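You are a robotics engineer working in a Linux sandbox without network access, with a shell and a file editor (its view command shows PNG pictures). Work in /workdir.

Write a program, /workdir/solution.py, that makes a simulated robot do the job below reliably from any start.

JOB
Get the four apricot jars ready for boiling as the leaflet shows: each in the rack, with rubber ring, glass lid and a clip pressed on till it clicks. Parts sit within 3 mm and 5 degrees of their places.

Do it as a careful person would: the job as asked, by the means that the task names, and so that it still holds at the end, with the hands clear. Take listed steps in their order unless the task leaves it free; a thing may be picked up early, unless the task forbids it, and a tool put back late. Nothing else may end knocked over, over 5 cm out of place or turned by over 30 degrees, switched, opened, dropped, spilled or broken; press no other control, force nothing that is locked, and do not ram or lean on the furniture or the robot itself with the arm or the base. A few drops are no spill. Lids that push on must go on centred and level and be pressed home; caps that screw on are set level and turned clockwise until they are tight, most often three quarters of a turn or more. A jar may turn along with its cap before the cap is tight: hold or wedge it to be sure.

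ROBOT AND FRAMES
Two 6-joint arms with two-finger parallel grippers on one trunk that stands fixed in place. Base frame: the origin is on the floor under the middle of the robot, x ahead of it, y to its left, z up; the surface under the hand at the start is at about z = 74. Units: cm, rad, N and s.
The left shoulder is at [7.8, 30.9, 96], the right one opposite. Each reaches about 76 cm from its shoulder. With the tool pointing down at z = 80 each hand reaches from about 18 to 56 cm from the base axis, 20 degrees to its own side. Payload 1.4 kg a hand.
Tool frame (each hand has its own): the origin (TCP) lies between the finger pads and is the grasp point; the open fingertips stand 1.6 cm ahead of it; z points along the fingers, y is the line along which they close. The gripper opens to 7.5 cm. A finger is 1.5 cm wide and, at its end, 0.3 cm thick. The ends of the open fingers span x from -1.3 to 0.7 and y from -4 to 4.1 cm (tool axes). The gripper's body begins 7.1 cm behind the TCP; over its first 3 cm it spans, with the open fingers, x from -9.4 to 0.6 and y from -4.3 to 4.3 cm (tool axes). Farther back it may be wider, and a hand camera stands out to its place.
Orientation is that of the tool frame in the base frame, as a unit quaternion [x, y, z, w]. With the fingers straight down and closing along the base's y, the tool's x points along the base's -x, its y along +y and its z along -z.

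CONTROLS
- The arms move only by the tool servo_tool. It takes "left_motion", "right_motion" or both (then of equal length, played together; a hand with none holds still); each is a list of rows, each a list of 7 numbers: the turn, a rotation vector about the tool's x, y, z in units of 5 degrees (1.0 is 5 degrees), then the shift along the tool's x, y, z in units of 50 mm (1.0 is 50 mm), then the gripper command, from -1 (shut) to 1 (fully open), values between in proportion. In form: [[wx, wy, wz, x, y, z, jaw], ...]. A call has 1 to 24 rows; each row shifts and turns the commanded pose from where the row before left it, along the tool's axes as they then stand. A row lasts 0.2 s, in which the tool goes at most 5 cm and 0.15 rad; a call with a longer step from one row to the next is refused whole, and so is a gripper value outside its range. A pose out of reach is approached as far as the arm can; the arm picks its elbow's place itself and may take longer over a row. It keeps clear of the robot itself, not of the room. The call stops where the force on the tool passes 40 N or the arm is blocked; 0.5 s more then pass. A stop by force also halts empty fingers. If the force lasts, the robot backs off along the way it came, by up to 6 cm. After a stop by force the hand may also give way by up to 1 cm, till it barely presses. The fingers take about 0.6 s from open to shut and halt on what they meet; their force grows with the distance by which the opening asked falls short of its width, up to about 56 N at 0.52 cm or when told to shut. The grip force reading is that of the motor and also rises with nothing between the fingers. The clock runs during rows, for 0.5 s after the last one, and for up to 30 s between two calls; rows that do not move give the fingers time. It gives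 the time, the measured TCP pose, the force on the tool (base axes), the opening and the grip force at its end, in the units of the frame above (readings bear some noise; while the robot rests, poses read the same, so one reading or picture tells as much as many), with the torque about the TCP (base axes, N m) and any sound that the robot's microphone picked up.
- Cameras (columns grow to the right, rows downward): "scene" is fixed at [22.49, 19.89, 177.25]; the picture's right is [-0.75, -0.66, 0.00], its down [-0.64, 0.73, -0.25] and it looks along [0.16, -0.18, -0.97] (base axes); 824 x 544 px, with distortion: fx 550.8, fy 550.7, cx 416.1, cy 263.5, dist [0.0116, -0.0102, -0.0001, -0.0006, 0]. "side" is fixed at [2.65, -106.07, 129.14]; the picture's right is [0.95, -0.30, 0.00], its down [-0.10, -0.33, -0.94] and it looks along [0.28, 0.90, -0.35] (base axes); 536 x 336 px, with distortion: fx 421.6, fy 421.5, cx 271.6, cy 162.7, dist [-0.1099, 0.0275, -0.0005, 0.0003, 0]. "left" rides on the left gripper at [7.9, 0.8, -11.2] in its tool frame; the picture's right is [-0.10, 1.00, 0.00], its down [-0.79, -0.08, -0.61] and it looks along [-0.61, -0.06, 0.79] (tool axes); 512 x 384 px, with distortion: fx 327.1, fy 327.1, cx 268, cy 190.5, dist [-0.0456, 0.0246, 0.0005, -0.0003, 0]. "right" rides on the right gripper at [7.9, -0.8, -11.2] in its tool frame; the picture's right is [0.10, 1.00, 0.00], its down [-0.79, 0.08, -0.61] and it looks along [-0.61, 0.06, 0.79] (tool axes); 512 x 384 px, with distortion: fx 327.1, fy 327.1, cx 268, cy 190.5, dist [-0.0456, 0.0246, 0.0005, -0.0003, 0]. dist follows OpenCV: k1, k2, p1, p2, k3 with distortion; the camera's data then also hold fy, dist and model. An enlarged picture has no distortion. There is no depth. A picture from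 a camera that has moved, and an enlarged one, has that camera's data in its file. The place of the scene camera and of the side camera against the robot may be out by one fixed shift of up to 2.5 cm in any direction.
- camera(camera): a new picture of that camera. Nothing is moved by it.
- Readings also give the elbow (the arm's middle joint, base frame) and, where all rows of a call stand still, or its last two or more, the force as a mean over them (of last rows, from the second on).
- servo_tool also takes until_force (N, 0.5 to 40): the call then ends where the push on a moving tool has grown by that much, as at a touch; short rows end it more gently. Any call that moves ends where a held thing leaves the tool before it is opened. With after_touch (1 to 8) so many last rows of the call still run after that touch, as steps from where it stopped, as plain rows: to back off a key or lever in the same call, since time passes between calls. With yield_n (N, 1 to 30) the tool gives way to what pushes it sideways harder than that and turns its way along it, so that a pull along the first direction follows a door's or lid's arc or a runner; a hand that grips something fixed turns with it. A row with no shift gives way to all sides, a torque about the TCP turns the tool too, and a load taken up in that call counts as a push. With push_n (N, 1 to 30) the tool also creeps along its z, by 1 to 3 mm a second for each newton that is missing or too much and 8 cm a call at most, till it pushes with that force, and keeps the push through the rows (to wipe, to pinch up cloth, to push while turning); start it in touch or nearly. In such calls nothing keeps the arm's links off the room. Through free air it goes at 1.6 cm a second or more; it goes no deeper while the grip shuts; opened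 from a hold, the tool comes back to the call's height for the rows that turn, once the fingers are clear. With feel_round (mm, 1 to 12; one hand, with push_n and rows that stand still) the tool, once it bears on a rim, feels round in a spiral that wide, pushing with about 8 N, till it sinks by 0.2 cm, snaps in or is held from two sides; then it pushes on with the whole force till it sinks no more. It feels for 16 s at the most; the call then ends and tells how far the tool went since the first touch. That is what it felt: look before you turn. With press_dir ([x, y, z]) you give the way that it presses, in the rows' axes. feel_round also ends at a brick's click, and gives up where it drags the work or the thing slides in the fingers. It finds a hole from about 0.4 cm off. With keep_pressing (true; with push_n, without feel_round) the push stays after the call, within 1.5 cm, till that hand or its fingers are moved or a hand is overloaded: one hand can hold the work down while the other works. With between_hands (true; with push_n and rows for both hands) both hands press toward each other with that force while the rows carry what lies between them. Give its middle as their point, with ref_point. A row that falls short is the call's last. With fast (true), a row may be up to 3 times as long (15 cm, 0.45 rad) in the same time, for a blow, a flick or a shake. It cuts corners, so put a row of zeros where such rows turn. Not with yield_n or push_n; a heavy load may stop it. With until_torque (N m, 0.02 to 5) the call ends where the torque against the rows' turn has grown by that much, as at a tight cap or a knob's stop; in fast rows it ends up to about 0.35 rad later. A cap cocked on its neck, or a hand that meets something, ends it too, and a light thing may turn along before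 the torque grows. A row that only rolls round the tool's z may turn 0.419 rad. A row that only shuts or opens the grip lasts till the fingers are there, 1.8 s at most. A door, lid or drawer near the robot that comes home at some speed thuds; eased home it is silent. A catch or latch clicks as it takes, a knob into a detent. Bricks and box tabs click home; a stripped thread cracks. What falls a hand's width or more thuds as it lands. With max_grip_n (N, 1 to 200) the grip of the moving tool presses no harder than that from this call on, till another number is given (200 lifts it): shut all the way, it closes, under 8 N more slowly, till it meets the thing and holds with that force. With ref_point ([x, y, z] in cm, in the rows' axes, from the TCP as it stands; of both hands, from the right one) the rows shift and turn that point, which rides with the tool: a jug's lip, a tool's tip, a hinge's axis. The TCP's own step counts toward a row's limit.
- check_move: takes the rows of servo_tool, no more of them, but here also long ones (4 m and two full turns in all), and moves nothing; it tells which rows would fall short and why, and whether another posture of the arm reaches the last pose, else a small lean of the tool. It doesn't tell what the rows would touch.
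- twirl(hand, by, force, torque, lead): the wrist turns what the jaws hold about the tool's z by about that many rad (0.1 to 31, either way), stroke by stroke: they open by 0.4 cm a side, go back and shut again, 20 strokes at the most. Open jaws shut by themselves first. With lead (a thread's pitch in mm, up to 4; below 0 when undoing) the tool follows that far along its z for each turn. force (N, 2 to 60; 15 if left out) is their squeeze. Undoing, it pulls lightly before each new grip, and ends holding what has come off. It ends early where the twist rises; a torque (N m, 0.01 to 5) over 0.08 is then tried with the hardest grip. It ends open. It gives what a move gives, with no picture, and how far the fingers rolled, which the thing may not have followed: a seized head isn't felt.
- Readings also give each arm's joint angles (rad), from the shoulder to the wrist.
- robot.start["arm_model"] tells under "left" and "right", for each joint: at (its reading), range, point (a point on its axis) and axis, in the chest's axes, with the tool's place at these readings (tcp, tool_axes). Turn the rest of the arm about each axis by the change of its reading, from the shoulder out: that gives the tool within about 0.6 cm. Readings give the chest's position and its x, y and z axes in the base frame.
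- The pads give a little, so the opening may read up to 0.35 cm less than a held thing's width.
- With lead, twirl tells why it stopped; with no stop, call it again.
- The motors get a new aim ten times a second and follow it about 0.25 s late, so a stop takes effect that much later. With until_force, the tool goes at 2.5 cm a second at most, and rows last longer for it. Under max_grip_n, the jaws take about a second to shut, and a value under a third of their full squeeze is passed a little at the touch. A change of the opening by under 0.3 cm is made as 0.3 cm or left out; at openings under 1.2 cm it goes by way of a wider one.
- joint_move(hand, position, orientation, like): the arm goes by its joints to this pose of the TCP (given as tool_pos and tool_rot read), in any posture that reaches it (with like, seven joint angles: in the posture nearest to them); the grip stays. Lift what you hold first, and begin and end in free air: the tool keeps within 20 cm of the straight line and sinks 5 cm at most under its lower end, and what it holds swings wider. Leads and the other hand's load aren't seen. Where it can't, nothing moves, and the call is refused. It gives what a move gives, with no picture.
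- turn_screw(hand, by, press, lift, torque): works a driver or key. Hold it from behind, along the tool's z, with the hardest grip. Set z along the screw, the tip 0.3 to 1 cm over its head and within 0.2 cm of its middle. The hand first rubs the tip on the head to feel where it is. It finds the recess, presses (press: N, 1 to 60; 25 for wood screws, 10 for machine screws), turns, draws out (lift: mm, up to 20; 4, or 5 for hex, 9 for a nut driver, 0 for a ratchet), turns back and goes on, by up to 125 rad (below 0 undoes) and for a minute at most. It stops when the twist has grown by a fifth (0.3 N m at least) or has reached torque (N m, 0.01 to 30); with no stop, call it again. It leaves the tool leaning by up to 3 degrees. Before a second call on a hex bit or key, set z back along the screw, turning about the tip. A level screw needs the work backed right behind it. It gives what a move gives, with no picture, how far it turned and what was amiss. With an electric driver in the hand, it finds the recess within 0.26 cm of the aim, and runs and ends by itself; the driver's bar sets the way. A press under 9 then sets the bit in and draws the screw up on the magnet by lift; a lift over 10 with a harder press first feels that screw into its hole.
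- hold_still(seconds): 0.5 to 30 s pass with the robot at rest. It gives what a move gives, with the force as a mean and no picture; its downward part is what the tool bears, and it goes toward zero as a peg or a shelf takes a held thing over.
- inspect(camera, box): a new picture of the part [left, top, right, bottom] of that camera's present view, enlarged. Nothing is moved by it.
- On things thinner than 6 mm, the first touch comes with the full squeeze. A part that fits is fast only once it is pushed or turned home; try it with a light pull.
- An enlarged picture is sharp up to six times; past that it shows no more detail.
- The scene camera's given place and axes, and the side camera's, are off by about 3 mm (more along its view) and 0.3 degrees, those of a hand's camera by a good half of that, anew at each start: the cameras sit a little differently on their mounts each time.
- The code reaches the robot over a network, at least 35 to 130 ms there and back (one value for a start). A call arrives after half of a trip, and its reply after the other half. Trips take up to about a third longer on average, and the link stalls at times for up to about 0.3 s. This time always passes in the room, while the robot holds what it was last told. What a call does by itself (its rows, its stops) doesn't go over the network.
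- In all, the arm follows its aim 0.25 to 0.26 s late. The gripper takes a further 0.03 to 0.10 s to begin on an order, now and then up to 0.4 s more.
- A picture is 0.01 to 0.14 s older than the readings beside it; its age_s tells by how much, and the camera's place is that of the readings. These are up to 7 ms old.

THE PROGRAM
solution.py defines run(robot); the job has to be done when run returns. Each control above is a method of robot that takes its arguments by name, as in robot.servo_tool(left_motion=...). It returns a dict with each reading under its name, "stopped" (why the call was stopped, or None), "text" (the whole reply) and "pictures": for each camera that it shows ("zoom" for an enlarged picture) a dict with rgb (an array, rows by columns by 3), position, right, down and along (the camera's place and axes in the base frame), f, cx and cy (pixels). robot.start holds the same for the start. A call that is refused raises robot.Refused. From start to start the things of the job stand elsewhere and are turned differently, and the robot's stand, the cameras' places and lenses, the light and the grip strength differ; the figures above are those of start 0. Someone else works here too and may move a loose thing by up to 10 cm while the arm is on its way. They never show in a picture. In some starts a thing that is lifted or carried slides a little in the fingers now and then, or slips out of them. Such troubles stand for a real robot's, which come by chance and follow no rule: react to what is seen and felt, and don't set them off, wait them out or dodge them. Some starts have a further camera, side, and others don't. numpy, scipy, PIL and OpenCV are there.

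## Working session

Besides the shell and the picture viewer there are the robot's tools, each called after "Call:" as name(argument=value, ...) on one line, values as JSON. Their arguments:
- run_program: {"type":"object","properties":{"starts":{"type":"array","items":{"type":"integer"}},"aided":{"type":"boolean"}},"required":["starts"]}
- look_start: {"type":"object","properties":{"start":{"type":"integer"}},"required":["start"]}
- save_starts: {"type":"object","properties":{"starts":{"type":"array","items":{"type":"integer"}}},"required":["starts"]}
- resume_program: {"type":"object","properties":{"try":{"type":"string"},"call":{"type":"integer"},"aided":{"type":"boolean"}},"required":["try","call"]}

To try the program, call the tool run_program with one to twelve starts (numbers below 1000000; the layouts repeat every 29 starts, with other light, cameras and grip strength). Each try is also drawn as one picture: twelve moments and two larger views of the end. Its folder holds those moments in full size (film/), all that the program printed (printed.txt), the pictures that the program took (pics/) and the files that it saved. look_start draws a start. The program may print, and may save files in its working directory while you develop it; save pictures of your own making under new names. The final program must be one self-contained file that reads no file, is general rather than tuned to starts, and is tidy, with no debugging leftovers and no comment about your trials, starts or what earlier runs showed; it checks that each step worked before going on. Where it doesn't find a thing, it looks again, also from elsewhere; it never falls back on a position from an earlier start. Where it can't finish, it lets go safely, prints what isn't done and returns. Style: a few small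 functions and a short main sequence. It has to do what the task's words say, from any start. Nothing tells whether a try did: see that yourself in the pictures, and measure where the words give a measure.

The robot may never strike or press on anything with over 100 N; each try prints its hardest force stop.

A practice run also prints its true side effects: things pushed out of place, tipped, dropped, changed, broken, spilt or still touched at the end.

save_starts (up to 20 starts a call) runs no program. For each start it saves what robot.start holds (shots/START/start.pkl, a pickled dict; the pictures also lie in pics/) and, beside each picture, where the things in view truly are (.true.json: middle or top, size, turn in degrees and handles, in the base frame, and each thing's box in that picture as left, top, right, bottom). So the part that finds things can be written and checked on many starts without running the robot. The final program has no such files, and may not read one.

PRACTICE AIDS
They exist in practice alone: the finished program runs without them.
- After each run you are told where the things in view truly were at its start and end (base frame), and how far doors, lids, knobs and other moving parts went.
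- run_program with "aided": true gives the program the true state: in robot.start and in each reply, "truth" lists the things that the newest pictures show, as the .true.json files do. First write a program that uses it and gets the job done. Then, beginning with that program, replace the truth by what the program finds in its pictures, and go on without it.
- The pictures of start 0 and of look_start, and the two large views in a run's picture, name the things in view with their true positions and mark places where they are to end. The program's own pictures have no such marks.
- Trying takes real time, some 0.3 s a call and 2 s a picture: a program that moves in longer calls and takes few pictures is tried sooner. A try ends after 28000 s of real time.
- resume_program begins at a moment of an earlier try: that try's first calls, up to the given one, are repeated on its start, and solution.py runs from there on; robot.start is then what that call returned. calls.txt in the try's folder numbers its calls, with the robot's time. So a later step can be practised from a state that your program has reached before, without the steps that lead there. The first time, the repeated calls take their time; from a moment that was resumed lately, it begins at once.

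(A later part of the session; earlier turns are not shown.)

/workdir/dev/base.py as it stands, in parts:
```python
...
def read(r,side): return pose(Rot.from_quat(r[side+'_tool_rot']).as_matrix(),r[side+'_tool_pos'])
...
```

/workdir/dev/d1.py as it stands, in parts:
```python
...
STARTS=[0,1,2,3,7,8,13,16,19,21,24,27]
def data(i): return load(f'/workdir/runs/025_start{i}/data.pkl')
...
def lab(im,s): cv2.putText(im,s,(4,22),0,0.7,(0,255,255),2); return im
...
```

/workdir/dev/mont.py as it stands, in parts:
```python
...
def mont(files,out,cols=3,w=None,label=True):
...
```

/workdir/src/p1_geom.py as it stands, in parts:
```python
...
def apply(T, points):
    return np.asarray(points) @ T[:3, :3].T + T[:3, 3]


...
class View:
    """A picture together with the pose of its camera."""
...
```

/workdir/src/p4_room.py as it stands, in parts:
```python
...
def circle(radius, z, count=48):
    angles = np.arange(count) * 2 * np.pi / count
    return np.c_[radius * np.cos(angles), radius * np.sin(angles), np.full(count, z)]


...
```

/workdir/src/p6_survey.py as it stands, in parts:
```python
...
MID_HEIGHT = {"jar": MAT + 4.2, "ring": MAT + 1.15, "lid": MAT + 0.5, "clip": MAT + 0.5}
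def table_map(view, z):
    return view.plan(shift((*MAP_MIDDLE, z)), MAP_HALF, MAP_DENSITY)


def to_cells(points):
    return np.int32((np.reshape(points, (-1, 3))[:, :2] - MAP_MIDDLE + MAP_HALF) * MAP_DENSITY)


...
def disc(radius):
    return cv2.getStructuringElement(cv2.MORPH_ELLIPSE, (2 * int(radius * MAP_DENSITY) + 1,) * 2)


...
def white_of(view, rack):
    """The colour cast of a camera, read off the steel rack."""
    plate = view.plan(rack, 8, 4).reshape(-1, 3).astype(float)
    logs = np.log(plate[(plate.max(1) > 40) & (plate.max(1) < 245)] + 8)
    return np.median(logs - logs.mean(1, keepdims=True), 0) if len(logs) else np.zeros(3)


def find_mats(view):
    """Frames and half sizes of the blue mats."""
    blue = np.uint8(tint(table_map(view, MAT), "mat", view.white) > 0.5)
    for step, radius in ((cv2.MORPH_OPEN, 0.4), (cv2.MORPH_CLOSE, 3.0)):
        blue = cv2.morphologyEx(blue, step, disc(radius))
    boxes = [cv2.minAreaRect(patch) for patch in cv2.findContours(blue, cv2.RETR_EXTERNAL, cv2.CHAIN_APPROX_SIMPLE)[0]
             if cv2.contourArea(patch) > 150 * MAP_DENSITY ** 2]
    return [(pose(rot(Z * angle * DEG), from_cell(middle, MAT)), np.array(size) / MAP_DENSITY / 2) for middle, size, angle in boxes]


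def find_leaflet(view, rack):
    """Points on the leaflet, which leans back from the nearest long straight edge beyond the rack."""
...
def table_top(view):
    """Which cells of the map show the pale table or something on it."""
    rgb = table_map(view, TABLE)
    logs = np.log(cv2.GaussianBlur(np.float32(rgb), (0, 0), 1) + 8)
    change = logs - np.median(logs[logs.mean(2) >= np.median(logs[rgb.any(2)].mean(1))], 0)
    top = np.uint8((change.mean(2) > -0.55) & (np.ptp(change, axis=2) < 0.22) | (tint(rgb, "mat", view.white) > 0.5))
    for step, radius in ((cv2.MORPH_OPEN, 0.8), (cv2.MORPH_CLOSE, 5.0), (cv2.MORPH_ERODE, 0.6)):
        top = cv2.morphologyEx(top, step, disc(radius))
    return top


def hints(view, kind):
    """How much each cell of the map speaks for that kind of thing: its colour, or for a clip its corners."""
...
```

```bash
cd /workdir && cat src/p8_skills.py src/p9_main.py
```

```text
# ---------------------------------------------------------------- getting to know the arms

def park(room, arm):
    if norm(arm.miss(PARK[arm.side])) > 6:
        travel(room, arm, PARK[arm.side])


def find_fingers(arm):
    """Correct the camera's mount by where the open fingers show in its picture."""
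    tips = search(arm.look(apply(arm.T, CUBE * [1, 4.8, 2])), "fingers", [arm.T], 0.8, [0.003] * 3 + [0.4] * 3)
    if tips.score > 0.45:
        arm.mount = inv(tips.T) @ arm.T @ arm.mount


def outlooks(room, arm):
    """Roomy poses from which the hand's camera sees the rack, with their joint angles."""
    middle, obstacles, found = room.rack[:3, 3], room.obstacles(), []
    for yaw, back, z, lean in itertools.product(YAWS, (0, 7, 14, 22, 30), (88, 95), (0.1, 0.35, 0.6)):
        T = aim(yaw, lean, middle * [1, 1, 0] + rot(Z * yaw) @ [-back, 0, z])
        u, view = arm.solve(T, 0.2), View(arm.wide.picture, T @ arm.mount)
        if u is not None and view.inside(view.project(middle), 70) and min(clearance(T, OPEN, obstacles)) > 5:
            found.append((u, T))
    return found


def sight_rack(room, arm, trust, zoom=True):
    """The hand camera's true pose and its weight, judged by the rack's holes; None if too few show."""
    view = arm.look(apply(room.rack, circle(12, 0)) if zoom else None)
    match = match_holes(view, room.rack, trust)
    if match is None or len(match[0]) < 12:
        return None
    arm.white = white_of(view, room.rack) if not arm.sightings else arm.white
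    return camera_from_holes(view, room.rack, *match)


def calibrate(room, arm, count):
    """Learn the arm's errors from looks at the rack out of postures that differ as much as they can."""
    find_fingers(arm)
    options, visited = outlooks(room, arm), []
    while options and len(arm.sightings) < count and len(visited) < count + 4:
        if arm.sightings:
            u, T = max(options, key=lambda option: min(norm((option[0] - other) * [1.5, 1.5, 1.5, 1, 1, 0.6]) for other in visited))
        else:
            u, T = min(options, key=lambda option: norm(option[1][:3, 3] - room.rack[:3, 3] - Z * 30) + 5 * abs(option[0][5]))
        options = [option for option in options if norm(option[0] - u) > 0.2]
        visited.append(u)
        if arm.solve(T) is not None:
            travel(room, arm, T)
            sighting = sight_rack(room, arm, 1.0 if arm.sightings else 0.2, zoom=bool(arm.sightings))
            if sighting:
                arm.learn(*sighting)
    park(room, arm)


def look_around(room, kind):
    """Search with the hands' cameras for what the fixed camera does not show."""
    sides = [(room.left, 34), (room.right, -20)][::1 if kind in ("jar", "ring") else -1]
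    for arm, y in sides:
        for yaw in (0, 0.9, -0.9):
            if room.missing(kind):
                travel(room, arm, aim(yaw, 0.15, (31, y, 95)))
                room.find(arm, arm.look(), kind, 2)
        park(room, arm)


# ---------------------------------------------------------------- taking and setting down

DROP = {"jar": -0.2, "ring": 1.25, "lid": 0.1, "clip": 0.1}
GATE = {"jar": 3.6, "ring": 1.5, "lid": 1.8, "clip": 3.0}


def locate(arm, kind, T, within=1.5, others=()):
    """The thing expected at T as the hand's camera sees it from here, or None."""
    view = arm.look(Thing(kind, T).middle + CUBE * [4.3, 4.3, 4.5 if kind == "jar" else 2])
    thing = search(view, kind, [T], within, [0.08] * 3 + [0.4] * 3)
    if thing.score < 0.45 and len(others):
        thing = max(thing, search(view, kind, [T, *others], within, [0.1] * 3 + [0.5] * 3), key=lambda thing: thing.score)
    return thing if thing.score > SURE else None


def lower(arm, T, point, gate):
    """Straight down from a hover till the point of the hand is where T has it, lined up at the gate's height."""
    if norm(arm.miss(T, point)[:2]) > 0.6:
        arm.go(arm.above(T, point, max(gate + 1.5, -arm.miss(T, point)[2])))
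    above = arm.above(T, point, gate)
    stopped = arm.stroke(above, point)
    arm.trim(above, point)
    stopped = stopped or arm.stroke(T, point, speed=0.7)
    if not stopped and arm.miss(T, point)[2] < -0.15:
        stopped = arm.stroke(T, point)
    if stopped or arm.miss(T, point)[2] < -0.6:
        raise Trouble("the %s hand met something on its way down" % arm.side)
    arm.trim(T, point)


def rise(arm, height, point=(0, 0, 0)):
    arm.stroke(shift(Z * height) @ arm.T, point, speed=1.5)


def approach(room, arm, thing, T, pad):
    """Hover over a thing with the hand at T in its frame; tells whether it lies as was thought."""
    travel(room, arm, arm.above(thing.T @ T, pad, HOVER))
    spot = np.r_[thing.middle[:2], thing.points[:, 2].min()]
    seen = locate(arm, thing.kind, thing.T, 2.5, [resting(thing.kind, R, spot) for R in rests(thing.kind)])
    if seen is None:
        room.mirages = room.mirages + [thing] if thing.score < 0.4 else room.mirages
        raise Trouble("a %s is not where it was seen" % thing.kind)
    change, thing.T, thing.score = inv(thing.T) @ seen.T, seen.T, seen.score
    return norm(change[:3, 3]) < 2 and norm(rotvec(change)) < 14 * DEG


def open_gap(arm, ring, grip):
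    """Push a ring against its peg, so that a finger fits in on the other side."""
    lower(arm, ring.T @ astride(grip), grip.pad, 2.0)
    arm.jaws(5.8, rows=2)
    arm.jaws(6.6)
    rise(arm, 3.0, grip.pad)
    arm.jaws(grip.opening)
    arm.go(arm.above(ring.T @ grip.T, grip.pad, 4.5))
    arm.stroke(arm.above(ring.T @ grip.T, grip.pad, 2.5), grip.pad)
    seen = locate(arm, "ring", ring.T)
    if seen is None:
        raise Trouble("a ring is not where it was seen")
    ring.T = seen.T


def take_hold(room, arm, thing, grip):
    """Shut the fingers on a thing; from here on it is the arm's load."""
    arm.jaws(0, grip.force)
    if not grip.widths[0] < arm.width < grip.widths[1]:
        arm.jaws(grip.opening, rows=2)
        raise Trouble("the fingers missed a %s" % thing.kind)
    held = inv(arm.T) @ thing.T
    if thing.kind == "clip":
        across = held[:3, np.abs(held[1, :3]).argmax()]
        held = shift(grip.pad) @ turn(np.cross(across, Y) * np.sign(across[1])) @ shift(-grip.pad) @ held
    arm.load, arm.grip = Thing(thing.kind, shift(-Y * apply(held @ grip.T, grip.pad)[1]) @ held), grip
    room.things = [other for other in room.things if other is not thing]


def pick(room, arm, thing, grip):
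    """Lift a thing; False if it lay otherwise than was thought, so that the move has to be planned again."""
    arm.jaws(OPEN if thing.kind == "ring" else grip.opening)
    if not approach(room, arm, thing, astride(grip) if thing.kind == "ring" else grip.T, grip.pad):
        return False
    if thing.kind == "ring":
        open_gap(arm, thing, grip)
    lower(arm, thing.T @ grip.T, grip.pad, 1.5 if thing.kind == "ring" else 2.5)
    take_hold(room, arm, thing, grip)
    rise(arm, 4.0, grip.pad)
    return True


def check_load(arm):
    """See how the load sits in the fingers now."""
    arm.send([arm.command])
    seen = arm.width > arm.grip.widths[0] and locate(arm, arm.load.kind, arm.T @ arm.load.T)
    if not seen:
        raise Trouble("a %s has slipped in the fingers" % arm.load.kind)
    arm.load.T = inv(arm.T) @ seen.T


def carry(room, arm, goals):
    """Bring the load over the handiest of the goals, and return that one."""
    load = arm.load
    rating, goal = best_goal(room, arm, load, load.T, arm.grip.opening, goals)
    if rating == -np.inf:
        raise Trouble("the %s cannot be set down as it is held" % load.kind)
    travel(room, arm, arm.above(goal @ inv(load.T), load.T[:3, 3], HOVER + (load.kind == "clip")))
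    check_load(arm)
    return goal


def release(room, arm):
    """Let go of the load and rise; it is a loose thing again."""
    thing = Thing(arm.load.kind, arm.T @ arm.load.T, 1.0)
    arm.jaws(max(arm.grip.opening, 1.6), rows=2)
    arm.load = None
    room.things.append(thing)
    rise(arm, HOVER - 0.5, arm.grip.pad)
    return thing


def set_down(room, arm, goals):
    goal = carry(room, arm, goals)
    lower(arm, goal @ inv(arm.load.T), arm.load.T[:3, 3], 2.5)
    thing = release(room, arm)
    thing.T = settled(thing.kind, goal)


def hand_over(room, holder):
    """Pass the clip from the right hand to the left, which takes it across its legs."""
    giver, taker = room.right, room.left
    check_load(giver)
    T, grip = plan_handover(room, holder)
    travel(room, giver, T)
    check_load(giver)
    clip = Thing("clip", giver.T @ giver.load.T)
    taker.jaws(OPEN)
    travel(room, taker, clip.T @ grip.T @ shift(-Z * 7))
    for back, within in ((3.5, 2.5), (0, 1.0)):
        clip = locate(taker, "clip", clip.T, within)
        if clip is None:
            raise Trouble("the left hand does not see the clip that it is to take")
        taker.go(clip.T @ grip.T @ shift(-Z * back), speed=1.5)
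    if norm(taker.miss(clip.T @ grip.T, grip.pad)) > 0.15:
        taker.stroke(clip.T @ grip.T, grip.pad)
    take_hold(room, taker, clip, grip)
    giver.jaws(giver.grip.opening, rows=2)
    giver.load = None
    giver.go(giver.T @ shift(-Z * 6), speed=2)
    park(room, giver)


# ---------------------------------------------------------------- putting the jars together

def true_seat(room, arm, kind, holder):
    """The seat's place as the hand's camera shows it: by the rack's holes for a jar, else by the part below."""
    seat = room.seat(kind, holder)
    if kind == "jar":
        sighting = sight_rack(room, arm, 0.3, zoom=False)
        place = sighting and apply(arm.T @ arm.mount @ inv(sighting[0]), seat[:3, 3])
    else:
        below = room.stack(holder)[-1].kind
        seen = locate(arm, below, room.seat(below, holder), 1.0)
        top = JAR_TOP * (below == "jar")
        place = seen and apply(seen.T, Z * top) + Z * (SEAT[kind] - SEAT[below] - top)
    if place is None or norm(place - seat[:3, 3]) > 1.0:
        raise Trouble("the seat for a %s is not where it was" % kind)
    return place


def press(arm):
    """Push the held clip straight down, harder and harder, till it is heard to snap on."""
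    for force in (12, 18, 24, 30):
        arm.send([arm.command] * 10, push_n=force, press_dir=(-arm.T[2, :3]).tolist())
        if "snap" in arm.reply["text"] or "click" in arm.reply["text"]:
            return True
    return False


def install(room, arm, holder):
    """Put the load in its seat and check that it sits there."""
    kind = arm.load.kind
    goal = carry(room, arm, turned(room.seat(kind, holder), kind))
    goal = pose(goal[:3, :3], true_seat(room, arm, kind, holder))
    lower(arm, shift(Z * DROP[kind]) @ goal @ inv(arm.load.T), arm.load.T[:3, 3], GATE[kind])
    snapped = kind != "clip" or press(arm)
    thing = release(room, arm)
    seen = locate(arm, kind, goal)
    if not snapped or seen is None or norm(seen.T[:3, 3] - goal[:3, 3]) > 0.4 or seen.tilt > 4.5 * DEG:
        raise Trouble("a %s does not sit right" % kind)
    thing.T, thing.holder = room.seat(kind, holder), holder


def advance(room, kind, holder):
    """Make one move towards getting a thing of that kind into the holder."""
    if not room.loose(kind):
        look_around(room, kind)
    move = plan(room, kind, holder)
    park(room, room.right if move.arm is room.left else room.left)
    if not pick(room, move.arm, move.thing, move.grip):
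        return
    if move.goals is None:
        hand_over(room, holder)
    elif norm(move.goal[:3, 3] - room.seat(kind, holder)[:3, 3]) > 1:
        set_down(room, move.arm, move.goals)
        return
    install(room, room.left, holder)


def clear_hands(room):
    """After a trouble: get both hands out of the way and empty."""
    for arm in (room.right, room.left):
        if arm.T[2, 3] < 92:
            arm.jaws(arm.asked)
            rise(arm, 5.0)
        if arm.load and arm.width < arm.grip.widths[0]:
            arm.load = None
        if arm.load:
            put_aside(room, arm)
        park(room, arm)


def put_aside(room, arm):
    load = arm.load
    for spot in itertools.islice(free_spots(room, load, arm.T[:2, 3]), 8):
        lie = rests(load.kind) if load.kind == "clip" else [rot(Z * yaw) for yaw in YAWS]
        rating, goal = best_goal(room, arm, load, load.T, arm.grip.opening, [resting(load.kind, R, spot) for R in lie])
        if rating > -np.inf:
            travel(room, arm, arm.above(goal @ inv(load.T), load.T[:3, 3], 4))
            arm.stroke(goal @ inv(load.T), load.T[:3, 3])
            release(room, arm)
            return


# ---------------------------------------------------------------- the job

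def open_steps(room):
    """What is left to do, in the leaflet's order; the far holders come first."""
    holders = np.argsort(-norm(apply(room.rack, HOLDERS) - room.left.base, axis=1))
    return [(kind, holder) for level, kind in enumerate(KINDS) for holder in holders if len(room.stack(holder)) <= level]


def prepare(room):
    for arm in (room.left, room.right):
        arm.resync()
        arm.go(PARK[arm.side])
    room.survey()
    calibrate(room, room.left, 7)
    calibrate(room, room.right, 5)


def run(robot):
    room = Room(robot)
    prepare(room)
    troubled = False
    for _ in range(60):
        if not open_steps(room):
            break
        try:
            if troubled:
                clear_hands(room)
                room.survey()
                troubled = False
            advance(room, *open_steps(room)[0])
        except Trouble as trouble:
            print(trouble)
            troubled, room.unease = True, min(room.unease + 0.05, 0.3)
    clear_hands(room)
    print("not done: %s" % open_steps(room) if open_steps(room) else "all four jars are ready")
```

```bash
cd /workdir && cat dev/lib.py dev/harness.py dev/p1.py dev/s1.py dev/d1.py
```

```text
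import glob,pickle,time,sys,os
for f in sorted(glob.glob('/workdir/src/p*.py')): exec(compile(open(f).read(),f,'exec'))
np.set_printoptions(precision=2,suppress=True,linewidth=170)
sys.path.insert(0,'/workdir/dev')
from mont import mont
from t1 import truth
def load(f): return pickle.load(open(f,'rb'))
import json
def view(f):
    d=json.load(open(f+'.json')); d['rgb']=cv2.imread(f+'.png')[...,::-1].copy(); return View(d)
def save(f,rgb): cv2.imwrite(f,np.ascontiguousarray(rgb[...,::-1]))
import lib, traceback, copy
from lib import *
G=lib.__dict__
class S: pass
st=S(); st.n=0; st.truth=[]; st.t=0; st.cp=0; st.room=None; st.off=np.zeros(3); st.t0=time.time(); st.pics=True
def log(*a):
    with open('log.txt','a') as f: print('%4d'%st.n,*a,file=f)
class Count:
    def __init__(s,r): s.r=r; s.start=r.start; s.Refused=r.Refused
    def __getattr__(s,k):
        f=getattr(s.r,k)
        def g(**kw):
            out=f(**kw); st.n+=1; st.t=out.get('t',st.t)
            if out.get('truth') and out.get('pictures'): st.truth=out['truth']
            for l in out.get('text','').split('\n'):
                if l.startswith('heard'): log('   SOUND',l)
            if out.get('stopped'): log('   STOP',out['stopped'])
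            return out
        return g
def bbc(th): return apply(th.T,{'jar':Z*4.2,'clip':-Z*0.87}.get(th.kind,0*Z))
def true_near(kind,p):
    L=[t for t in st.truth if t['name'].split()[-1]==kind]
    t=min(L,key=lambda t:norm(np.array(t['centre'])+st.off-p),default=None)
    return None if t is None or norm(np.array(t['centre'])+st.off-p)>3 else dict(t,p=np.array(t['centre'])+st.off)
def hook(name,after=None,before=None,owner=None):
    f=getattr(owner,name) if owner else G[name]
    def g(*a,**k):
        if before: before(*a,**k)
        r=f(*a,**k)
        if after: after(r,*a,**k)
        return r
    if owner: setattr(owner,name,g)
    else: G[name]=g
def after_search(th,view,kind,*a,**k): st.last=(view,th)
hook('search',after_search)
def overlay(tag):
    view,th=st.last; im=np.ascontiguousarray(view.rgb[...,::-1]); p,_=outline(th.kind,apply(inv(th.T),view.T[:3,3]))
    for q in view.project(apply(th.T,p)): cv2.circle(im,tuple(int(c) for c in np.clip(q,-999,2999)*8),7,(0,255,0),-1,cv2.LINE_AA,3)
    os.makedirs('ov',exist_ok=True); cv2.imwrite('ov/%04d_%s.jpg'%(st.n,tag),im)
def after_locate(r,arm,kind,T,*a,**k):
    th=st.last[1]; t=true_near(kind,bbc(th)); who=sys._getframe(2).f_code.co_name; who=sys._getframe(3).f_code.co_name if who=='g' else who
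    log('  see %-10s %-4s s%.2f'%(who,kind,th.score),'d',th.T[:3,3]-T[:3,3],'r%.0f tilt %.1f'%(norm(rotvec(inv(T)@th.T))/DEG,th.tilt/DEG),*(('err',bbc(th)-t['p'],'T',t['tilt']) if t else ()),'' if r else 'NONE')
    overlay(who+'_'+kind)
hook('locate',after_locate)
def after_identify(r,room,cam,kind,spot):
    th=st.last[1]; t=true_near(kind,bbc(th))
    if not r or th.score<0.4 or (t and (norm(bbc(th)-t['p'])>0.9 or abs(t['tilt']-th.tilt/DEG)>8)): log('  id',kind,r,'s%.2f'%th.score,th.middle,'tilt %.0f'%(th.tilt/DEG),*(('err',bbc(th)-t['p'],t['tilt']) if t else ())); overlay('id_'+kind)
hook('identify',after_identify,owner=Room)
def after_rack(r,room):
    t=[t for t in st.truth if 'rack' in t['name']]
    if t and not st.off.any(): st.off=np.r_[room.rack[:2,3]-t[0]['centre'][:2],0]
    log('rack',room.rack[:3,3],'%.1f'%(heading(room.rack[:3,0])/DEG),st.off)
hook('find_rack',after_rack,owner=Room)
hook('survey',lambda r,room: log('SURVEY',[(k,len(room.loose(k)),room.missing(k)) for k in KINDS]),owner=Room)
def before_learn(arm,C,W): st.inn=((C@inv(arm.mount))[:3,3]-arm.T[:3,3],rotvec(inv(arm.T)@C@inv(arm.mount))/DEG)
hook('learn',lambda r,arm,C,W: log('  cal',arm.side,arm.T[:3,3].round(0),*st.inn,'fit',np.array([norm(arm.misfit(s,arm.error)) for s in arm.sightings]).round(1)),before_learn,owner=Arm)
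hook('find_fingers',lambda r,arm: log('fingers',arm.side,'%.2f'%st.last[1].score,(inv(arm.T)@st.last[1].T)[:3,3]))
def lean_of(T): return 'yaw %.0f lean %.0f'%(heading(T[:3,1])/DEG-90,np.arccos(-T[2,2])/DEG)
hook('plan',lambda m,room,kind,holder: log('PLAN',kind,holder,m.arm.side,m.thing.middle.round(1),'tilt %.0f'%(m.thing.tilt/DEG),lean_of(m.thing.T@m.grip.T),'r%.1f'%m.rating,*(() if m.goal is None else ('to',m.goal[:3,3].round(1),lean_of(m.goal@m.grip.T))),'t %.0f cpu %.0f'%(st.t,time.process_time())))
hook('plan_handover',lambda r,room,holder: log('  handover',r[0][:3,3],lean_of(r[0]),'take lean %.2f'%-r[1].T[2,0]))
hook('lower',lambda r,arm,T,point,gate: log('  lowered miss',arm.miss(T,point),(rotvec(T@inv(arm.T))/DEG).round(1),'F',arm.reply[arm.side+'_contact_force']))
hook('take_hold',lambda r,room,arm,thing,grip: log('  hold',arm.side,arm.width,'miss',arm.miss(thing.T@grip.T,grip.pad)))
hook('true_seat',lambda r,room,arm,kind,holder: log('  seat d',r-room.seat(kind,holder)[:3,3]))
def after_press(r,arm): log('  press',r,arm.reply[arm.side+'_contact_force'],arm.width)
hook('press',after_press)
def after_install(r,room,arm,holder):
    th=room.stack(holder)[-1]; t=true_near(th.kind,bbc(th)); j=true_near('jar',room.seat('jar',holder)[:3,3]+Z*4.2)
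    if t: log('  DONE',th.kind,'true off',t['p']-bbc(th) if th.kind=='jar' or not j else t['p']-j['p'],'tilt',t['tilt'],'yaw',t['yaw'] if th.kind=='clip' else '')
hook('install',after_install)
def checkpoint(room,*a):
    r=room.scene.robot; objs=(room.scene,room.left,room.right)
    for o in objs: o.robot=None
    c=copy.deepcopy(room)
    for o in objs: o.robot=r
    for o in (c.scene,c.left,c.right): o.wide.rgb=o.wide.rgb[...,:0]; o.wide.picture=dict(o.wide.picture,rgb=o.wide.rgb); o.wide.cache={}
    os.makedirs('cp',exist_ok=True); pickle.dump((c,st.off),open('cp/%d.pkl'%st.n,'wb'))
hook('advance',before=checkpoint)
G['print']=lambda *a: (log('TROUBLE/PRINT',*a), sys.stdout.write(' '.join(map(str,a))+'\n'))
def run(robot,resume=None,limit=None):
    robot=Count(robot)
    if limit:
        f=G['open_steps']; G['open_steps']=lambda room: [s for s in f(room) if limit(s)]
    if resume:
        room,st.off=load('/workdir/runs/%s/cp/%d.pkl'%resume); st.n=resume[1]
        for o in (room.scene,room.left,room.right): o.robot=robot
        G['Room']=lambda robot: room; G['prepare']=lambda room: None
    try: G['run'](robot)
    except Exception: log(traceback.format_exc()); raise
    finally: log('END t %.0f cpu %.0f wall %.0f'%(st.t,time.process_time(),time.time()-st.t0))
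# offline planner test from saved scene data
import harness
from d1 import *
from lib import *
import lib
class FakeScene:
    def __init__(s,D): s.D=D; s.wide=View(D['wide'].picture,D['wide'].T); s.white=s.wide.white=white_of(s.wide,D['rack'])
    def look(s,points):
        c=points.mean(0); t,v=min(s.D['tiles'],key=lambda e:norm((e[0]['p']-c)[:2]))
        if norm((t['p']-c)[:2])>3.5: v=s.D['whole']
        return View(v.picture,v.T,s.white)
class Rob: pass
harness.log=lambda *a: builtins.print(*a) if "  id" in a and os.environ.get("V") else None; harness.overlay=lambda t: None
import builtins
for i in [int(a) for a in sys.argv[1:]]:
    D=data(i); rb=Rob(); rb.start=load(f'shots/{i}/start.pkl'); r=Room(rb); r.scene=FakeScene(D); r.rack=D['rack']
    for a in (r.left,r.right): a.u=a.solve(PARK[a.side]); a.error[17:20]=D['off']
    r.mats,r.leaflet=find_mats(r.scene.wide),find_leaflet(r.scene.wide,r.rack)
    for k in ('ring','jar','lid','clip'): r.find(r.scene,r.scene.wide,k,3)
    builtins.print('--',i,[len(r.loose(k)) for k in KINDS],[np.sort(h) for f,h in r.mats],len(outlooks(r,r.left)),len(outlooks(r,r.right)))
    n=0
    while open_steps(r) and n<30:
        n+=1; k,h=open_steps(r)[0]; t0=time.time()
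        if not r.loose(k): break
        try: m=plan(r,k,h)
        except Trouble as e: builtins.print(e,[t.middle for t in r.loose(k)]); break
        s=''
        if m.goals is None:
            r.things.remove(m.thing); r.right.load=Thing('clip',inv(m.grip.T))
            try: T,g=plan_handover(r,h); s='HO %s %s take %.2f'%(T[:3,3],harness.lean_of(T),-g.T[2,0])
            except Trouble as e: s=str(e)
            r.things.append(m.thing)
        builtins.print(k,h,m.arm.side,m.thing.middle.round(0),harness.lean_of(m.thing.T@m.grip.T),'r%.1f'%m.rating,*(() if m.goal is None else ('to',m.goal[:3,3].round(0),harness.lean_of(m.goal@m.grip.T))),s,'%.1fs'%(time.time()-t0))
        if m.goal is None or norm(m.goal[:3,3]-r.seat(k,h)[:3,3])<1: m.thing.T=r.seat(k,h); m.thing.holder=h
        else: m.thing.T=settled(k,m.goal)
from d2 import *
ims=[]
class Fake(Room):
    def __init__(s,D):
        s.D=D; s.rack=D['rack']; s.things=[]; s.left=type('A',(),{'error':np.zeros(26)}); s.wide=View(D['wide'].picture,D['wide'].T); s.white=s.wide.white=white_of(s.wide,s.rack); s.bad=[]
    def look(s,points):
        c=points.mean(0); t,v=min(s.D['tiles'],key=lambda e:norm((e[0]['p']-c)[:2]))
        if norm((t['p']-c)[:2])>3.5: s.bad.append(c); v=s.D['whole']
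        return View(v.picture,v.T,s.white)
for i in STARTS:
    D=data(i); r=Fake(D); t0=time.time()
    r.mats,r.leaflet=find_mats(r.wide),find_leaflet(r.wide,r.rack); t1=time.time()
    for k in ('ring','jar','lid','clip'): r.find(k)
    print(i,[len(r.loose(k)) for k in KINDS],'min score',np.array([min([t.score for t in r.loose(k)]+[9]) for k in KINDS]),'bad',len(r.bad),'%.1f %.1f'%(t1-t0,time.time()-t1))
    v=r.wide; im=bgr(v); im[table_top(v,r.rack)==0]//=2
    for q in v.project(r.leaflet): cv2.circle(im,tuple(int(c) for c in q),1,(0,0,255),-1)
    for f,h in r.mats: cv2.polylines(im,[np.int32(v.project(apply(f,np.c_[np.array([(1,1),(1,-1),(-1,-1),(-1,1)])*h,np.zeros(4)])))],True,(0,255,255),1)
    for t in r.things:
        for q in v.project(t.points): cv2.circle(im,tuple(int(c) for c in q),1,(0,255,0),-1)
    for c in r.bad: cv2.circle(im,tuple(int(c) for c in v.project(c)),12,(255,0,255),2)
    ims.append(lab(im,str(i)))
mont(ims,'/workdir/tmp/m.png',3,660)
from lib import *
STARTS=[0,1,2,3,7,8,13,16,19,21,24,27]
def data(i): return load(f'/workdir/runs/025_start{i}/data.pkl')
def kind(t): return t['name'].split()[-1]
def bgr(v): return np.ascontiguousarray(v.rgb[...,::-1])
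def lab(im,s): cv2.putText(im,s,(4,22),0,0.7,(0,255,255),2); return im
if __name__=='__main__':
    k,src,n=sys.argv[1],sys.argv[2],int(sys.argv[3]); ims=[]
    for i in STARTS:
        D=data(i)
        for e in D[src]:
            if kind(e[0])==k:
                im=bgr(e[-1])
                if src=='tiles':
                    c=e[-1].project(e[0]['p']).astype(int); r=int(5*e[-1].scale(e[0]['p'])); im=cv2.resize(cv2.getRectSubPix(im,(2*r,2*r),tuple(map(float,c))),(300,300))
                ims.append(lab(im,'%d t%d z%.1f'%(i,e[0]['tilt'],e[0]['p'][2])))
    print(len(ims),e[-1].rgb.shape,e[-1].scale(e[0]['p']))
    mont(ims[::n],'/workdir/tmp/m.png',int(sys.argv[4]),int(sys.argv[5]))
```

```bash
cd /workdir && cat dev/mont.py && cat > dev/s1.py <<'E'
from d1 import *
ims=[]
for i in STARTS:
    D=data(i); v=View(D['wide'].picture,D['wide'].T); v.white=white_of(v,D['rack'])
    im=np.ascontiguousarray(table_map(v,TABLE)[...,::-1]); m=table_top(v) if table_top.__code__.co_argcount==1 else table_top(v,D['rack'])
    im[m==0]//=3
    ims.append(lab(np.ascontiguousarray(np.rot90(im)[:,::-1]),str(i)))
mont(ims,'/workdir/tmp/m.png',3,600)
E
sed -i 's/if "  id" in a and/if a[0]=="  id" and/' dev/p1.py; cd dev && OMP_NUM_THREADS=1 python s1.py
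```

```text
import sys, cv2, numpy as np
def mont(files,out,cols=3,w=None,label=True):
    ims=[cv2.imread(f) if isinstance(f,str) else f for f in files]
    if w: ims=[cv2.resize(i,(w,int(i.shape[0]*w/i.shape[1])),interpolation=cv2.INTER_AREA) for i in ims]
    H=max(i.shape[0] for i in ims);W=max(i.shape[1] for i in ims)
    rows=(len(ims)+cols-1)//cols
    M=np.zeros((rows*H,cols*W,3),np.uint8)
    for k,i in enumerate(ims):
        i=i.copy()
        if label and isinstance(files[k],str): cv2.putText(i,files[k].split('/')[-1][:-4],(3,14),0,0.5,(0,255,255),1)
        M[k//cols*H:k//cols*H+i.shape[0],k%cols*W:k%cols*W+i.shape[1]]=i
    cv2.imwrite(out,M)
if __name__=='__main__':
    mont(sys.argv[4:],sys.argv[1],int(sys.argv[2]),int(sys.argv[3]) or None)
```

View /workdir/tmp/m.png

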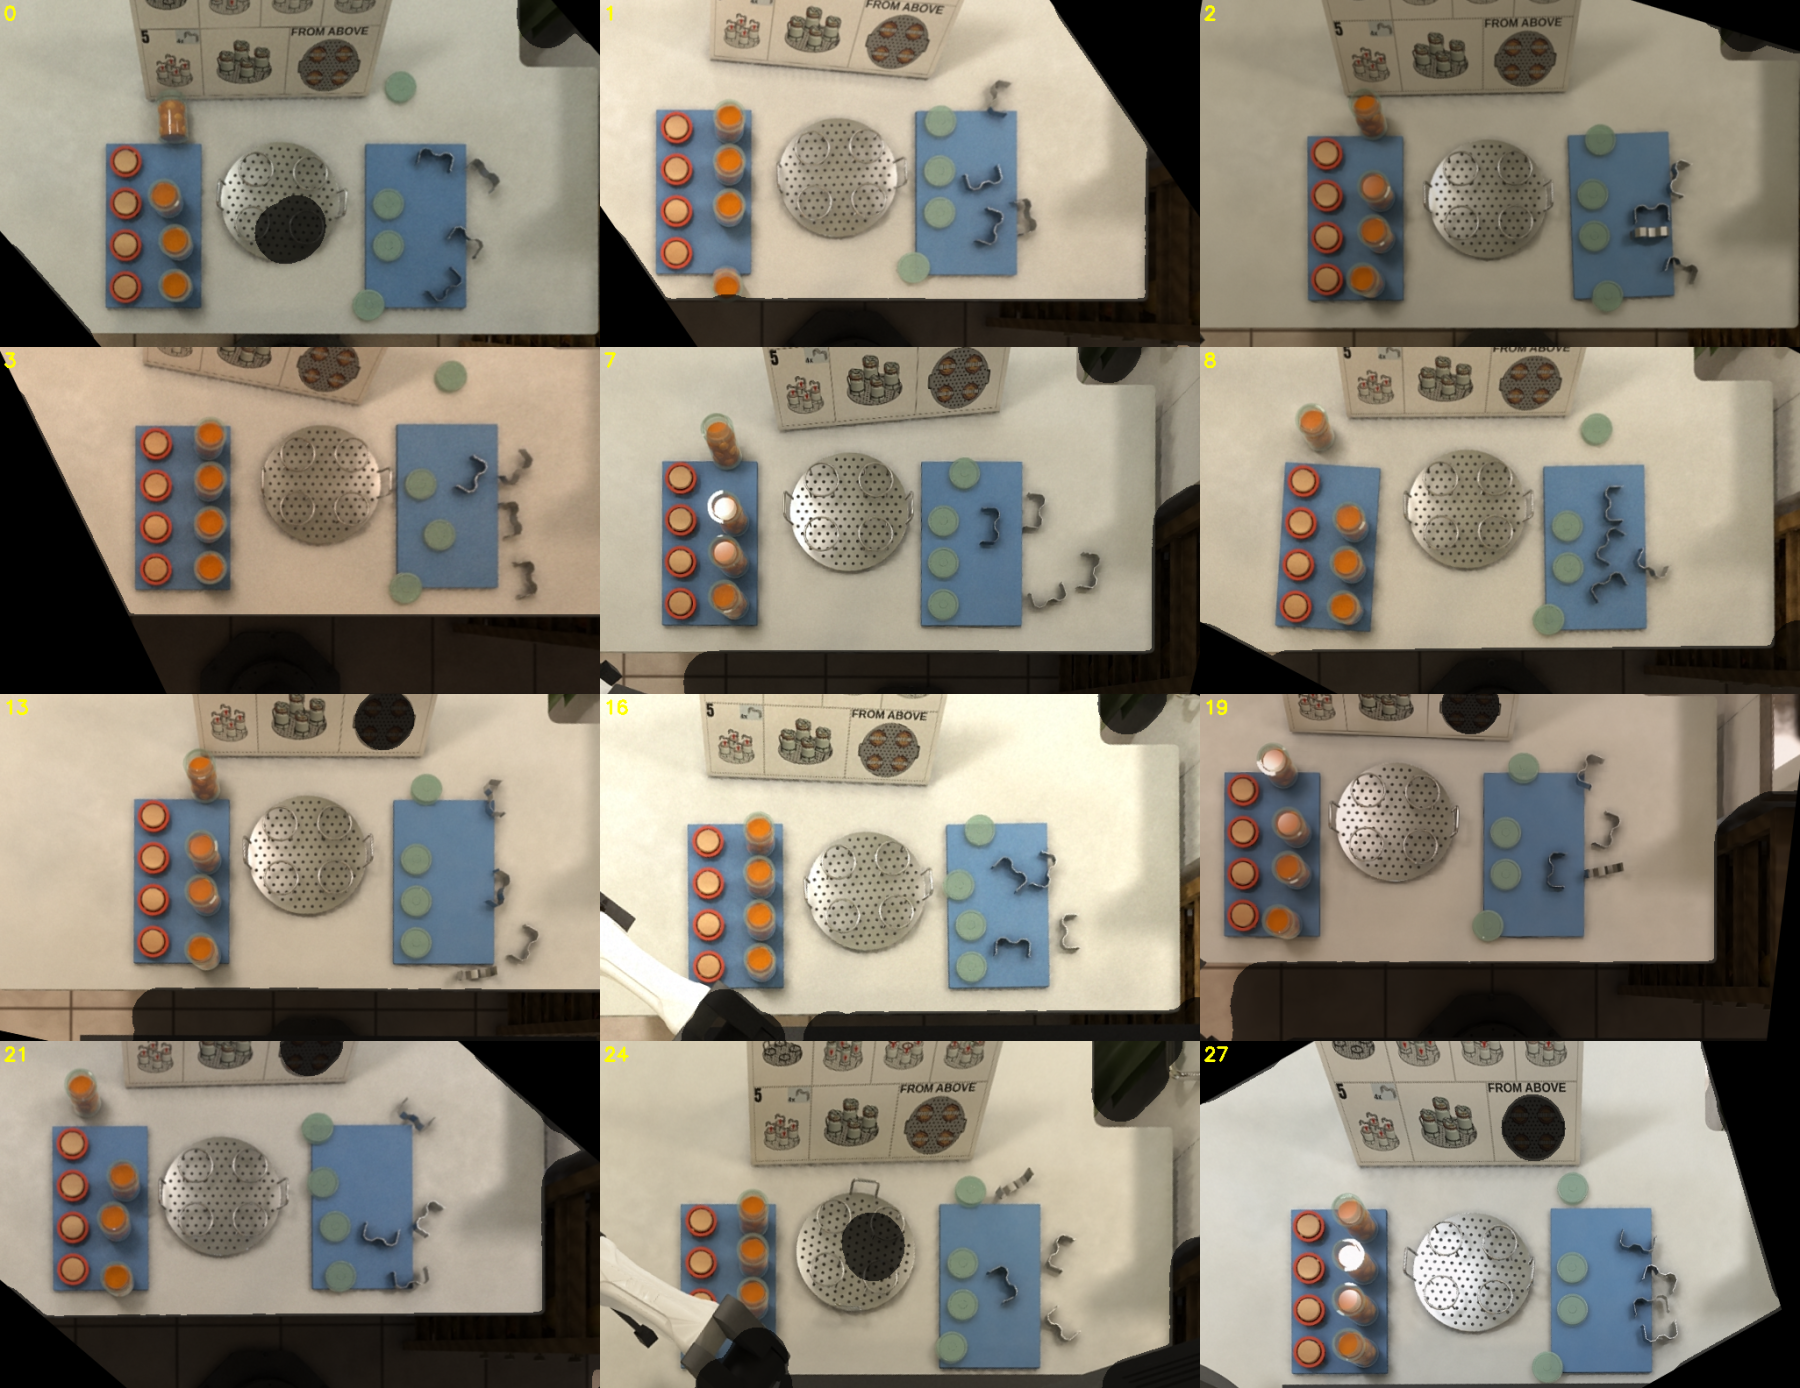

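```bash
cd /workdir && python - <<'E'
import re
s=open('src/p6_survey.py').read()
s=s.replace("""    for step, radius in ((cv2.MORPH_OPEN, 0.8), (cv2.MORPH_CLOSE, 5.0), (cv2.MORPH_ERODE, 0.6)):
        top = cv2.morphologyEx(top, step, disc(radius))
    return top
""","""    top = np.pad(top, 40)
    for step, radius in ((cv2.MORPH_OPEN, 0.8), (cv2.MORPH_CLOSE, 5.0), (cv2.MORPH_ERODE, 0.6)):
        top = cv2.morphologyEx(top, step, disc(radius))
    return top[40:-40, 40:-40]
""")
s=s.replace("""    for step, radius in ((cv2.MORPH_OPEN, 0.4), (cv2.MORPH_CLOSE, 3.0)):
        blue""","""    for step, radius in ((cv2.MORPH_OPEN, 0.4), (cv2.MORPH_CLOSE, 3.0), (cv2.MORPH_OPEN, 2.0)):
        blue""")
open('src/p6_survey.py','w').write(s)
E
(V=1 OMP_NUM_THREADS=1 python dev/p1.py 0 1 2 > tmp/a.txt 2>&1 &  V=1 OMP_NUM_THREADS=1 python dev/p1.py 3 13 19 > tmp/b.txt 2>&1; wait); cat tmp/a.txt tmp/b.txt
```

```text
  id lid True s0.38 [42.69 -9.37 75.39] tilt 3
  id lid True s0.37 [34.9  -9.37 75.38] tilt 4
  id clip True s0.35 [ 51.37 -18.04  76.25] tilt 69
-- 0 [4, 4, 4, 4] [array([ 9.5 , 15.33])] 129 93
jar 0 left [35. 30. 79.] yaw -2 lean 20 r9.8 to [48.  5. 75.] yaw -34 lean 20  0.4s
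jar 2 left [43. 32. 79.] yaw -3 lean 20 r9.8 to [49. 15. 75.] yaw -19 lean 20  0.3s
jar 1 left [27. 30. 79.] yaw -60 lean 20 r9.5 to [38.  6. 75.] yaw -34 lean 20  0.1s
no jar can be taken [array([59.01, 30.96, 76.8 ])]
  id clip False s0.28 [47.1  -8.28 75.89] tilt 99
  id clip False s0.28 [47.1  -8.29 75.89] tilt 99
  id clip False s0.28 [47.1  -8.28 75.9 ] tilt 98
-- 1 [4, 4, 4, 3] [array([ 5.93, 14.99]), array([ 9.49, 15.44])] 132 62
jar 0 left [57. 39. 79.] yaw 14 lean 21 r9.7 to [53. 14. 75.] yaw -13 lean 20  0.5s
jar 2 left [41. 39. 79.] yaw 19 lean 20 r9.7 to [53. 24. 75.] yaw -13 lean 20  0.4s
jar 1 left [49. 39. 79.] yaw 4 lean 20 r9.7 to [43. 14. 75.] yaw -28 lean 20  0.3s
jar 3 left [27. 40. 79.] yaw -254 lean 19 r9.4 to [43. 24. 75.] yaw -13 lean 20  0.1s
ring 0 left [49. 49. 76.] yaw 26 lean 21 r9.8 to [53. 14. 83.] yaw -12 lean 20  0.8s
ring 2 left [57. 49. 76.] yaw 14 lean 20 r9.8 to [53. 24. 83.] yaw -11 lean 20  0.6s
ring 1 left [34. 49. 76.] yaw 25 lean 27 r9.6 to [43. 14. 83.] yaw -22 lean 14  0.4s
ring 3 left [41. 49. 75.] yaw 26 lean 18 r9.5 to [43. 24. 83.] yaw -12 lean 14  0.2s
lid 0 left [41.  0. 75.] yaw -50 lean 18 r9.5 to [53. 14. 83.] yaw -13 lean 20  0.5s
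lid 2 left [31.  5. 75.] yaw -58 lean 25 r9.4 to [53. 24. 83.] yaw -13 lean 14  0.3s
lid 1 left [49.  0. 75.] yaw -31 lean 19 r9.4 to [43. 14. 83.] yaw -28 lean 20  0.2s
lid 3 left [58. -0. 75.] yaw 0 lean 37 r8.6 to [43. 24. 83.] yaw -13 lean 37  0.1s
clip 0 right [ 63. -11.  75.] yaw -13 lean 34 r3.9 HO [ 33. -14.  92.] yaw 15 lean 35 take 0.25 0.2s
clip 2 right [ 41. -17.  75.] yaw 20 lean 12 r9.0 to [ 48. -10.  76.] yaw -50 lean 3  0.1s
clip 2 right [ 49. -10.  76.] yaw -230 lean 3 r3.8 HO [ 33. -14.  92.] yaw 15 lean 35 take 0.15 0.2s
clip 1 right [ 38. -10.  75.] yaw -19 lean 13 r9.3 to [ 38. -10.  76.] yaw -43 lean 14  0.1s
clip 1 right [ 38. -10.  76.] yaw -223 lean 3 r3.9 HO [ 33. -14.  92.] yaw 15 lean 35 take 0.05 0.2s
  id jar False s0.10 [ 30.17 -50.58  76.89] tilt 94
  id jar True s0.31 [ 42.3  -51.03  76.87] tilt 86
  id clip True s0.35 [ 41.39 -21.52  75.56] tilt 81
-- 2 [4, 4, 4, 4] [array([ 9.44, 15.39])] 115 96
jar 0 left [36. 30. 79.] yaw -5 lean 20 r9.8 to [49.  4. 75.] yaw -29 lean 20  0.4s
jar 2 left [44. 29. 79.] yaw -0 lean 21 r9.8 to [49. 14. 75.] yaw -14 lean 20  0.3s
jar 1 left [28. 31. 79.] yaw 60 lean 21 r9.5 to [39.  4. 75.] yaw -44 lean 20  0.1s
no jar can be taken [array([ 42.3 , -51.03,  76.87])]
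  id lid True s0.35 [ 45.88 -18.74  75.41] tilt 2
  id lid True s0.34 [ 55.39 -15.25  75.36] tilt 2
  id clip True s0.37 [ 37.87 -35.83  74.56] tilt 91
  id clip True s0.37 [ 58.15 -33.54  75.13] tilt 109
-- 3 [4, 4, 4, 4] [array([ 3.75, 15.25]), array([ 9.5 , 15.33])] 91 98
jar 0 left [40. 24. 79.] yaw 32 lean 47 r8.9 to [60. -2. 75.] yaw -31 lean 43  0.3s
jar 2 left [47. 24. 79.] yaw -16 lean 32 r9.4 to [61.  8. 75.] yaw -16 lean 32  0.3s
jar 1 left [55. 24. 79.] yaw -1 lean 20 r9.7 to [50. -2. 75.] yaw -31 lean 20  0.2s
jar 3 left [63. 24. 79.] yaw -11 lean 26 r9.6 to [51.  8. 75.] yaw -31 lean 26  0.1s
ring 0 left [39. 34. 76.] yaw -12 lean 41 r8.8 to [60. -2. 83.] yaw -8 lean 37  0.4s
ring 2 left [55. 34. 76.] yaw 0 lean 33 r9.5 to [61.  8. 83.] yaw -25 lean 32  0.3s
ring 1 left [47. 34. 76.] yaw 0 lean 32 r9.8 to [50. -2. 83.] yaw -35 lean 20  0.3s
ring 3 left [63. 34. 76.] yaw 0 lean 26 r9.6 to [51.  8. 83.] yaw -27 lean 26  0.1s
lid 0 left [ 46. -19.  75.] yaw -58 lean 41 r8.2 to [60. -2. 83.] yaw -16 lean 43  0.1s
lid 2 left [ 36. -13.  75.] yaw -2 lean 41 r8.0 to [61.  8. 83.] yaw -16 lean 32  0.1s
lid 1 right [ 55. -15.  75.] yaw 1 lean 14 r9.1 to [40.  1. 75.] yaw 60 lean 14  0.5s
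lid 1 left [40.  0. 75.] yaw -45 lean 26 r9.6 to [50. -2. 83.] yaw -31 lean 26  0.1s
no lid can be taken [array([ 75.9 , -21.37,  74.6 ])]
  id clip True s0.32 [ 61.39 -28.92  75.56] tilt 81
-- 13 [4, 4, 4, 4] [array([10.  , 15.42])] 96 99
jar 0 left [50. 24. 79.] yaw -14 lean 32 r9.4 to [56.  1. 75.] yaw -29 lean 32  0.3s
jar 2 left [42. 25. 79.] yaw -16 lean 20 r9.7 to [56. 11. 75.] yaw -29 lean 20  0.2s
jar 1 left [32. 25. 79.] yaw -32 lean 20 r9.6 to [46.  0. 75.] yaw -44 lean 20  0.1s
jar 3 left [64. 25. 78.] yaw -12 lean 33 r9.1 to [46. 10. 75.] yaw -29 lean 43  0.0s
ring 0 left [42. 34. 76.] yaw 0 lean 32 r9.5 to [56.  1. 83.] yaw -33 lean 32  0.6s
ring 2 left [50. 34. 76.] yaw 0 lean 20 r9.8 to [56. 11. 83.] yaw -26 lean 20  0.5s
ring 1 left [58. 34. 76.] yaw 0 lean 20 r9.8 to [46.  0. 83.] yaw -44 lean 20  0.4s
ring 3 left [34. 34. 76.] yaw 0 lean 21 r9.8 to [46. 10. 83.] yaw -34 lean 20  0.2s
lid 0 left [ 42. -15.  75.] yaw -45 lean 29 r9.1 to [56.  1. 83.] yaw -29 lean 32  0.2s
lid 2 left [ 34. -15.  75.] yaw -76 lean 18 r9.5 to [56. 11. 83.] yaw -29 lean 20  0.1s
lid 1 left [ 50. -15.  75.] yaw -45 lean 36 r8.5 to [46.  0. 83.] yaw -44 lean 37  0.1s
lid 3 right [ 63. -17.  75.] yaw -1 lean 26 r8.7 to [36. -4. 75.] yaw 45 lean 37  0.3s
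lid 3 left [36. -4. 75.] yaw -60 lean 20 r9.7 to [46. 10. 83.] yaw -29 lean 20  0.2s
clip 0 right [ 61. -29.  76.] yaw -1 lean 21 r4.7 HO [ 39. -14.  97.] yaw 12 lean 39 take 0.52 0.3s
clip 2 right [ 44. -30.  76.] yaw -23 lean 19 r9.3 to [ 38. -22.  76.] yaw -61 lean 14  0.3s
clip 2 right [ 38. -22.  76.] yaw -241 lean 3 r4.0 HO [ 33. -14.  92.] yaw 15 lean 35 take 0.34 0.3s
clip 1 right [ 34. -36.  75.] yaw -28 lean 12 r9.4 to [ 38. -22.  76.] yaw -61 lean 14  0.3s
clip 1 right [ 38. -22.  76.] yaw -241 lean 3 r4.0 HO [ 33. -14.  92.] yaw 15 lean 35 take 0.25 0.3s
no clip can be taken [array([ 28.52, -26.12,  74.73])]
  id jar False s0.19 [ 33.23 -31.71  76.86] tilt 89
  id jar False s0.14 [ 39.95 -35.75  79.2 ] tilt 15
  id jar False s0.15 [ 42.7  -35.4   76.85] tilt 85
  id clip False s0.28 [67.34 -9.45 75.13] tilt 98
  id clip False s0.17 [66.97 50.94 75.5 ] tilt 63
  id clip False s0.19 [67.09 48.55 75.1 ] tilt 171
-- 19 [2, 4, 4, 1] [array([ 9.5 , 15.33])] 120 27
jar 0 left [38. 47. 79.] yaw 30 lean 26 r9.6 to [62. 22. 75.] yaw -17 lean 26  0.1s
jar 2 left [47. 45. 79.] yaw 24 lean 26 r9.6 to [63. 32. 75.] yaw -2 lean 26  0.1s
```

```bash
cd /workdir && sed -i 's/, (cv2.MORPH_CLOSE, 3.0), (cv2.MORPH_OPEN, 2.0)):/, (cv2.MORPH_CLOSE, 3.0)):/' src/p6_survey.py && cat > dev/s1.py <<'E'
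from d1 import *
ims=[]
k=sys.argv[1]
for i in STARTS:
    D=data(i); v=View(D['wide'].picture,D['wide'].T); v.white=white_of(v,D['rack'])
    im=np.ascontiguousarray(table_map(v,MID_HEIGHT[k])[...,::-1])//2; h=hints(v,k); h=h/(0.06 if k=='clip' else 1)
    im[...,1]=np.maximum(im[...,1],np.uint8(h*255))
    for c in to_cells(find_leaflet(v,D['rack'])[:25]).tolist(): cv2.circle(im,c,2,(0,0,255),-1)
    for f,hf in find_mats(v): cv2.polylines(im,[to_cells(apply(f,np.c_[np.array([(1,1),(1,-1),(-1,-1),(-1,1)])*hf,np.zeros(4)]))],True,(0,255,255),1)
    ims.append(lab(np.ascontiguousarray(np.rot90(im)[:,::-1]),str(i)))
mont(ims,'/workdir/tmp/m_%s.png'%k,3,600)
E
cd dev; OMP_NUM_THREADS=1 python s1.py jar & OMP_NUM_THREADS=1 python s1.py clip; wait
```

```text
(no output)
```

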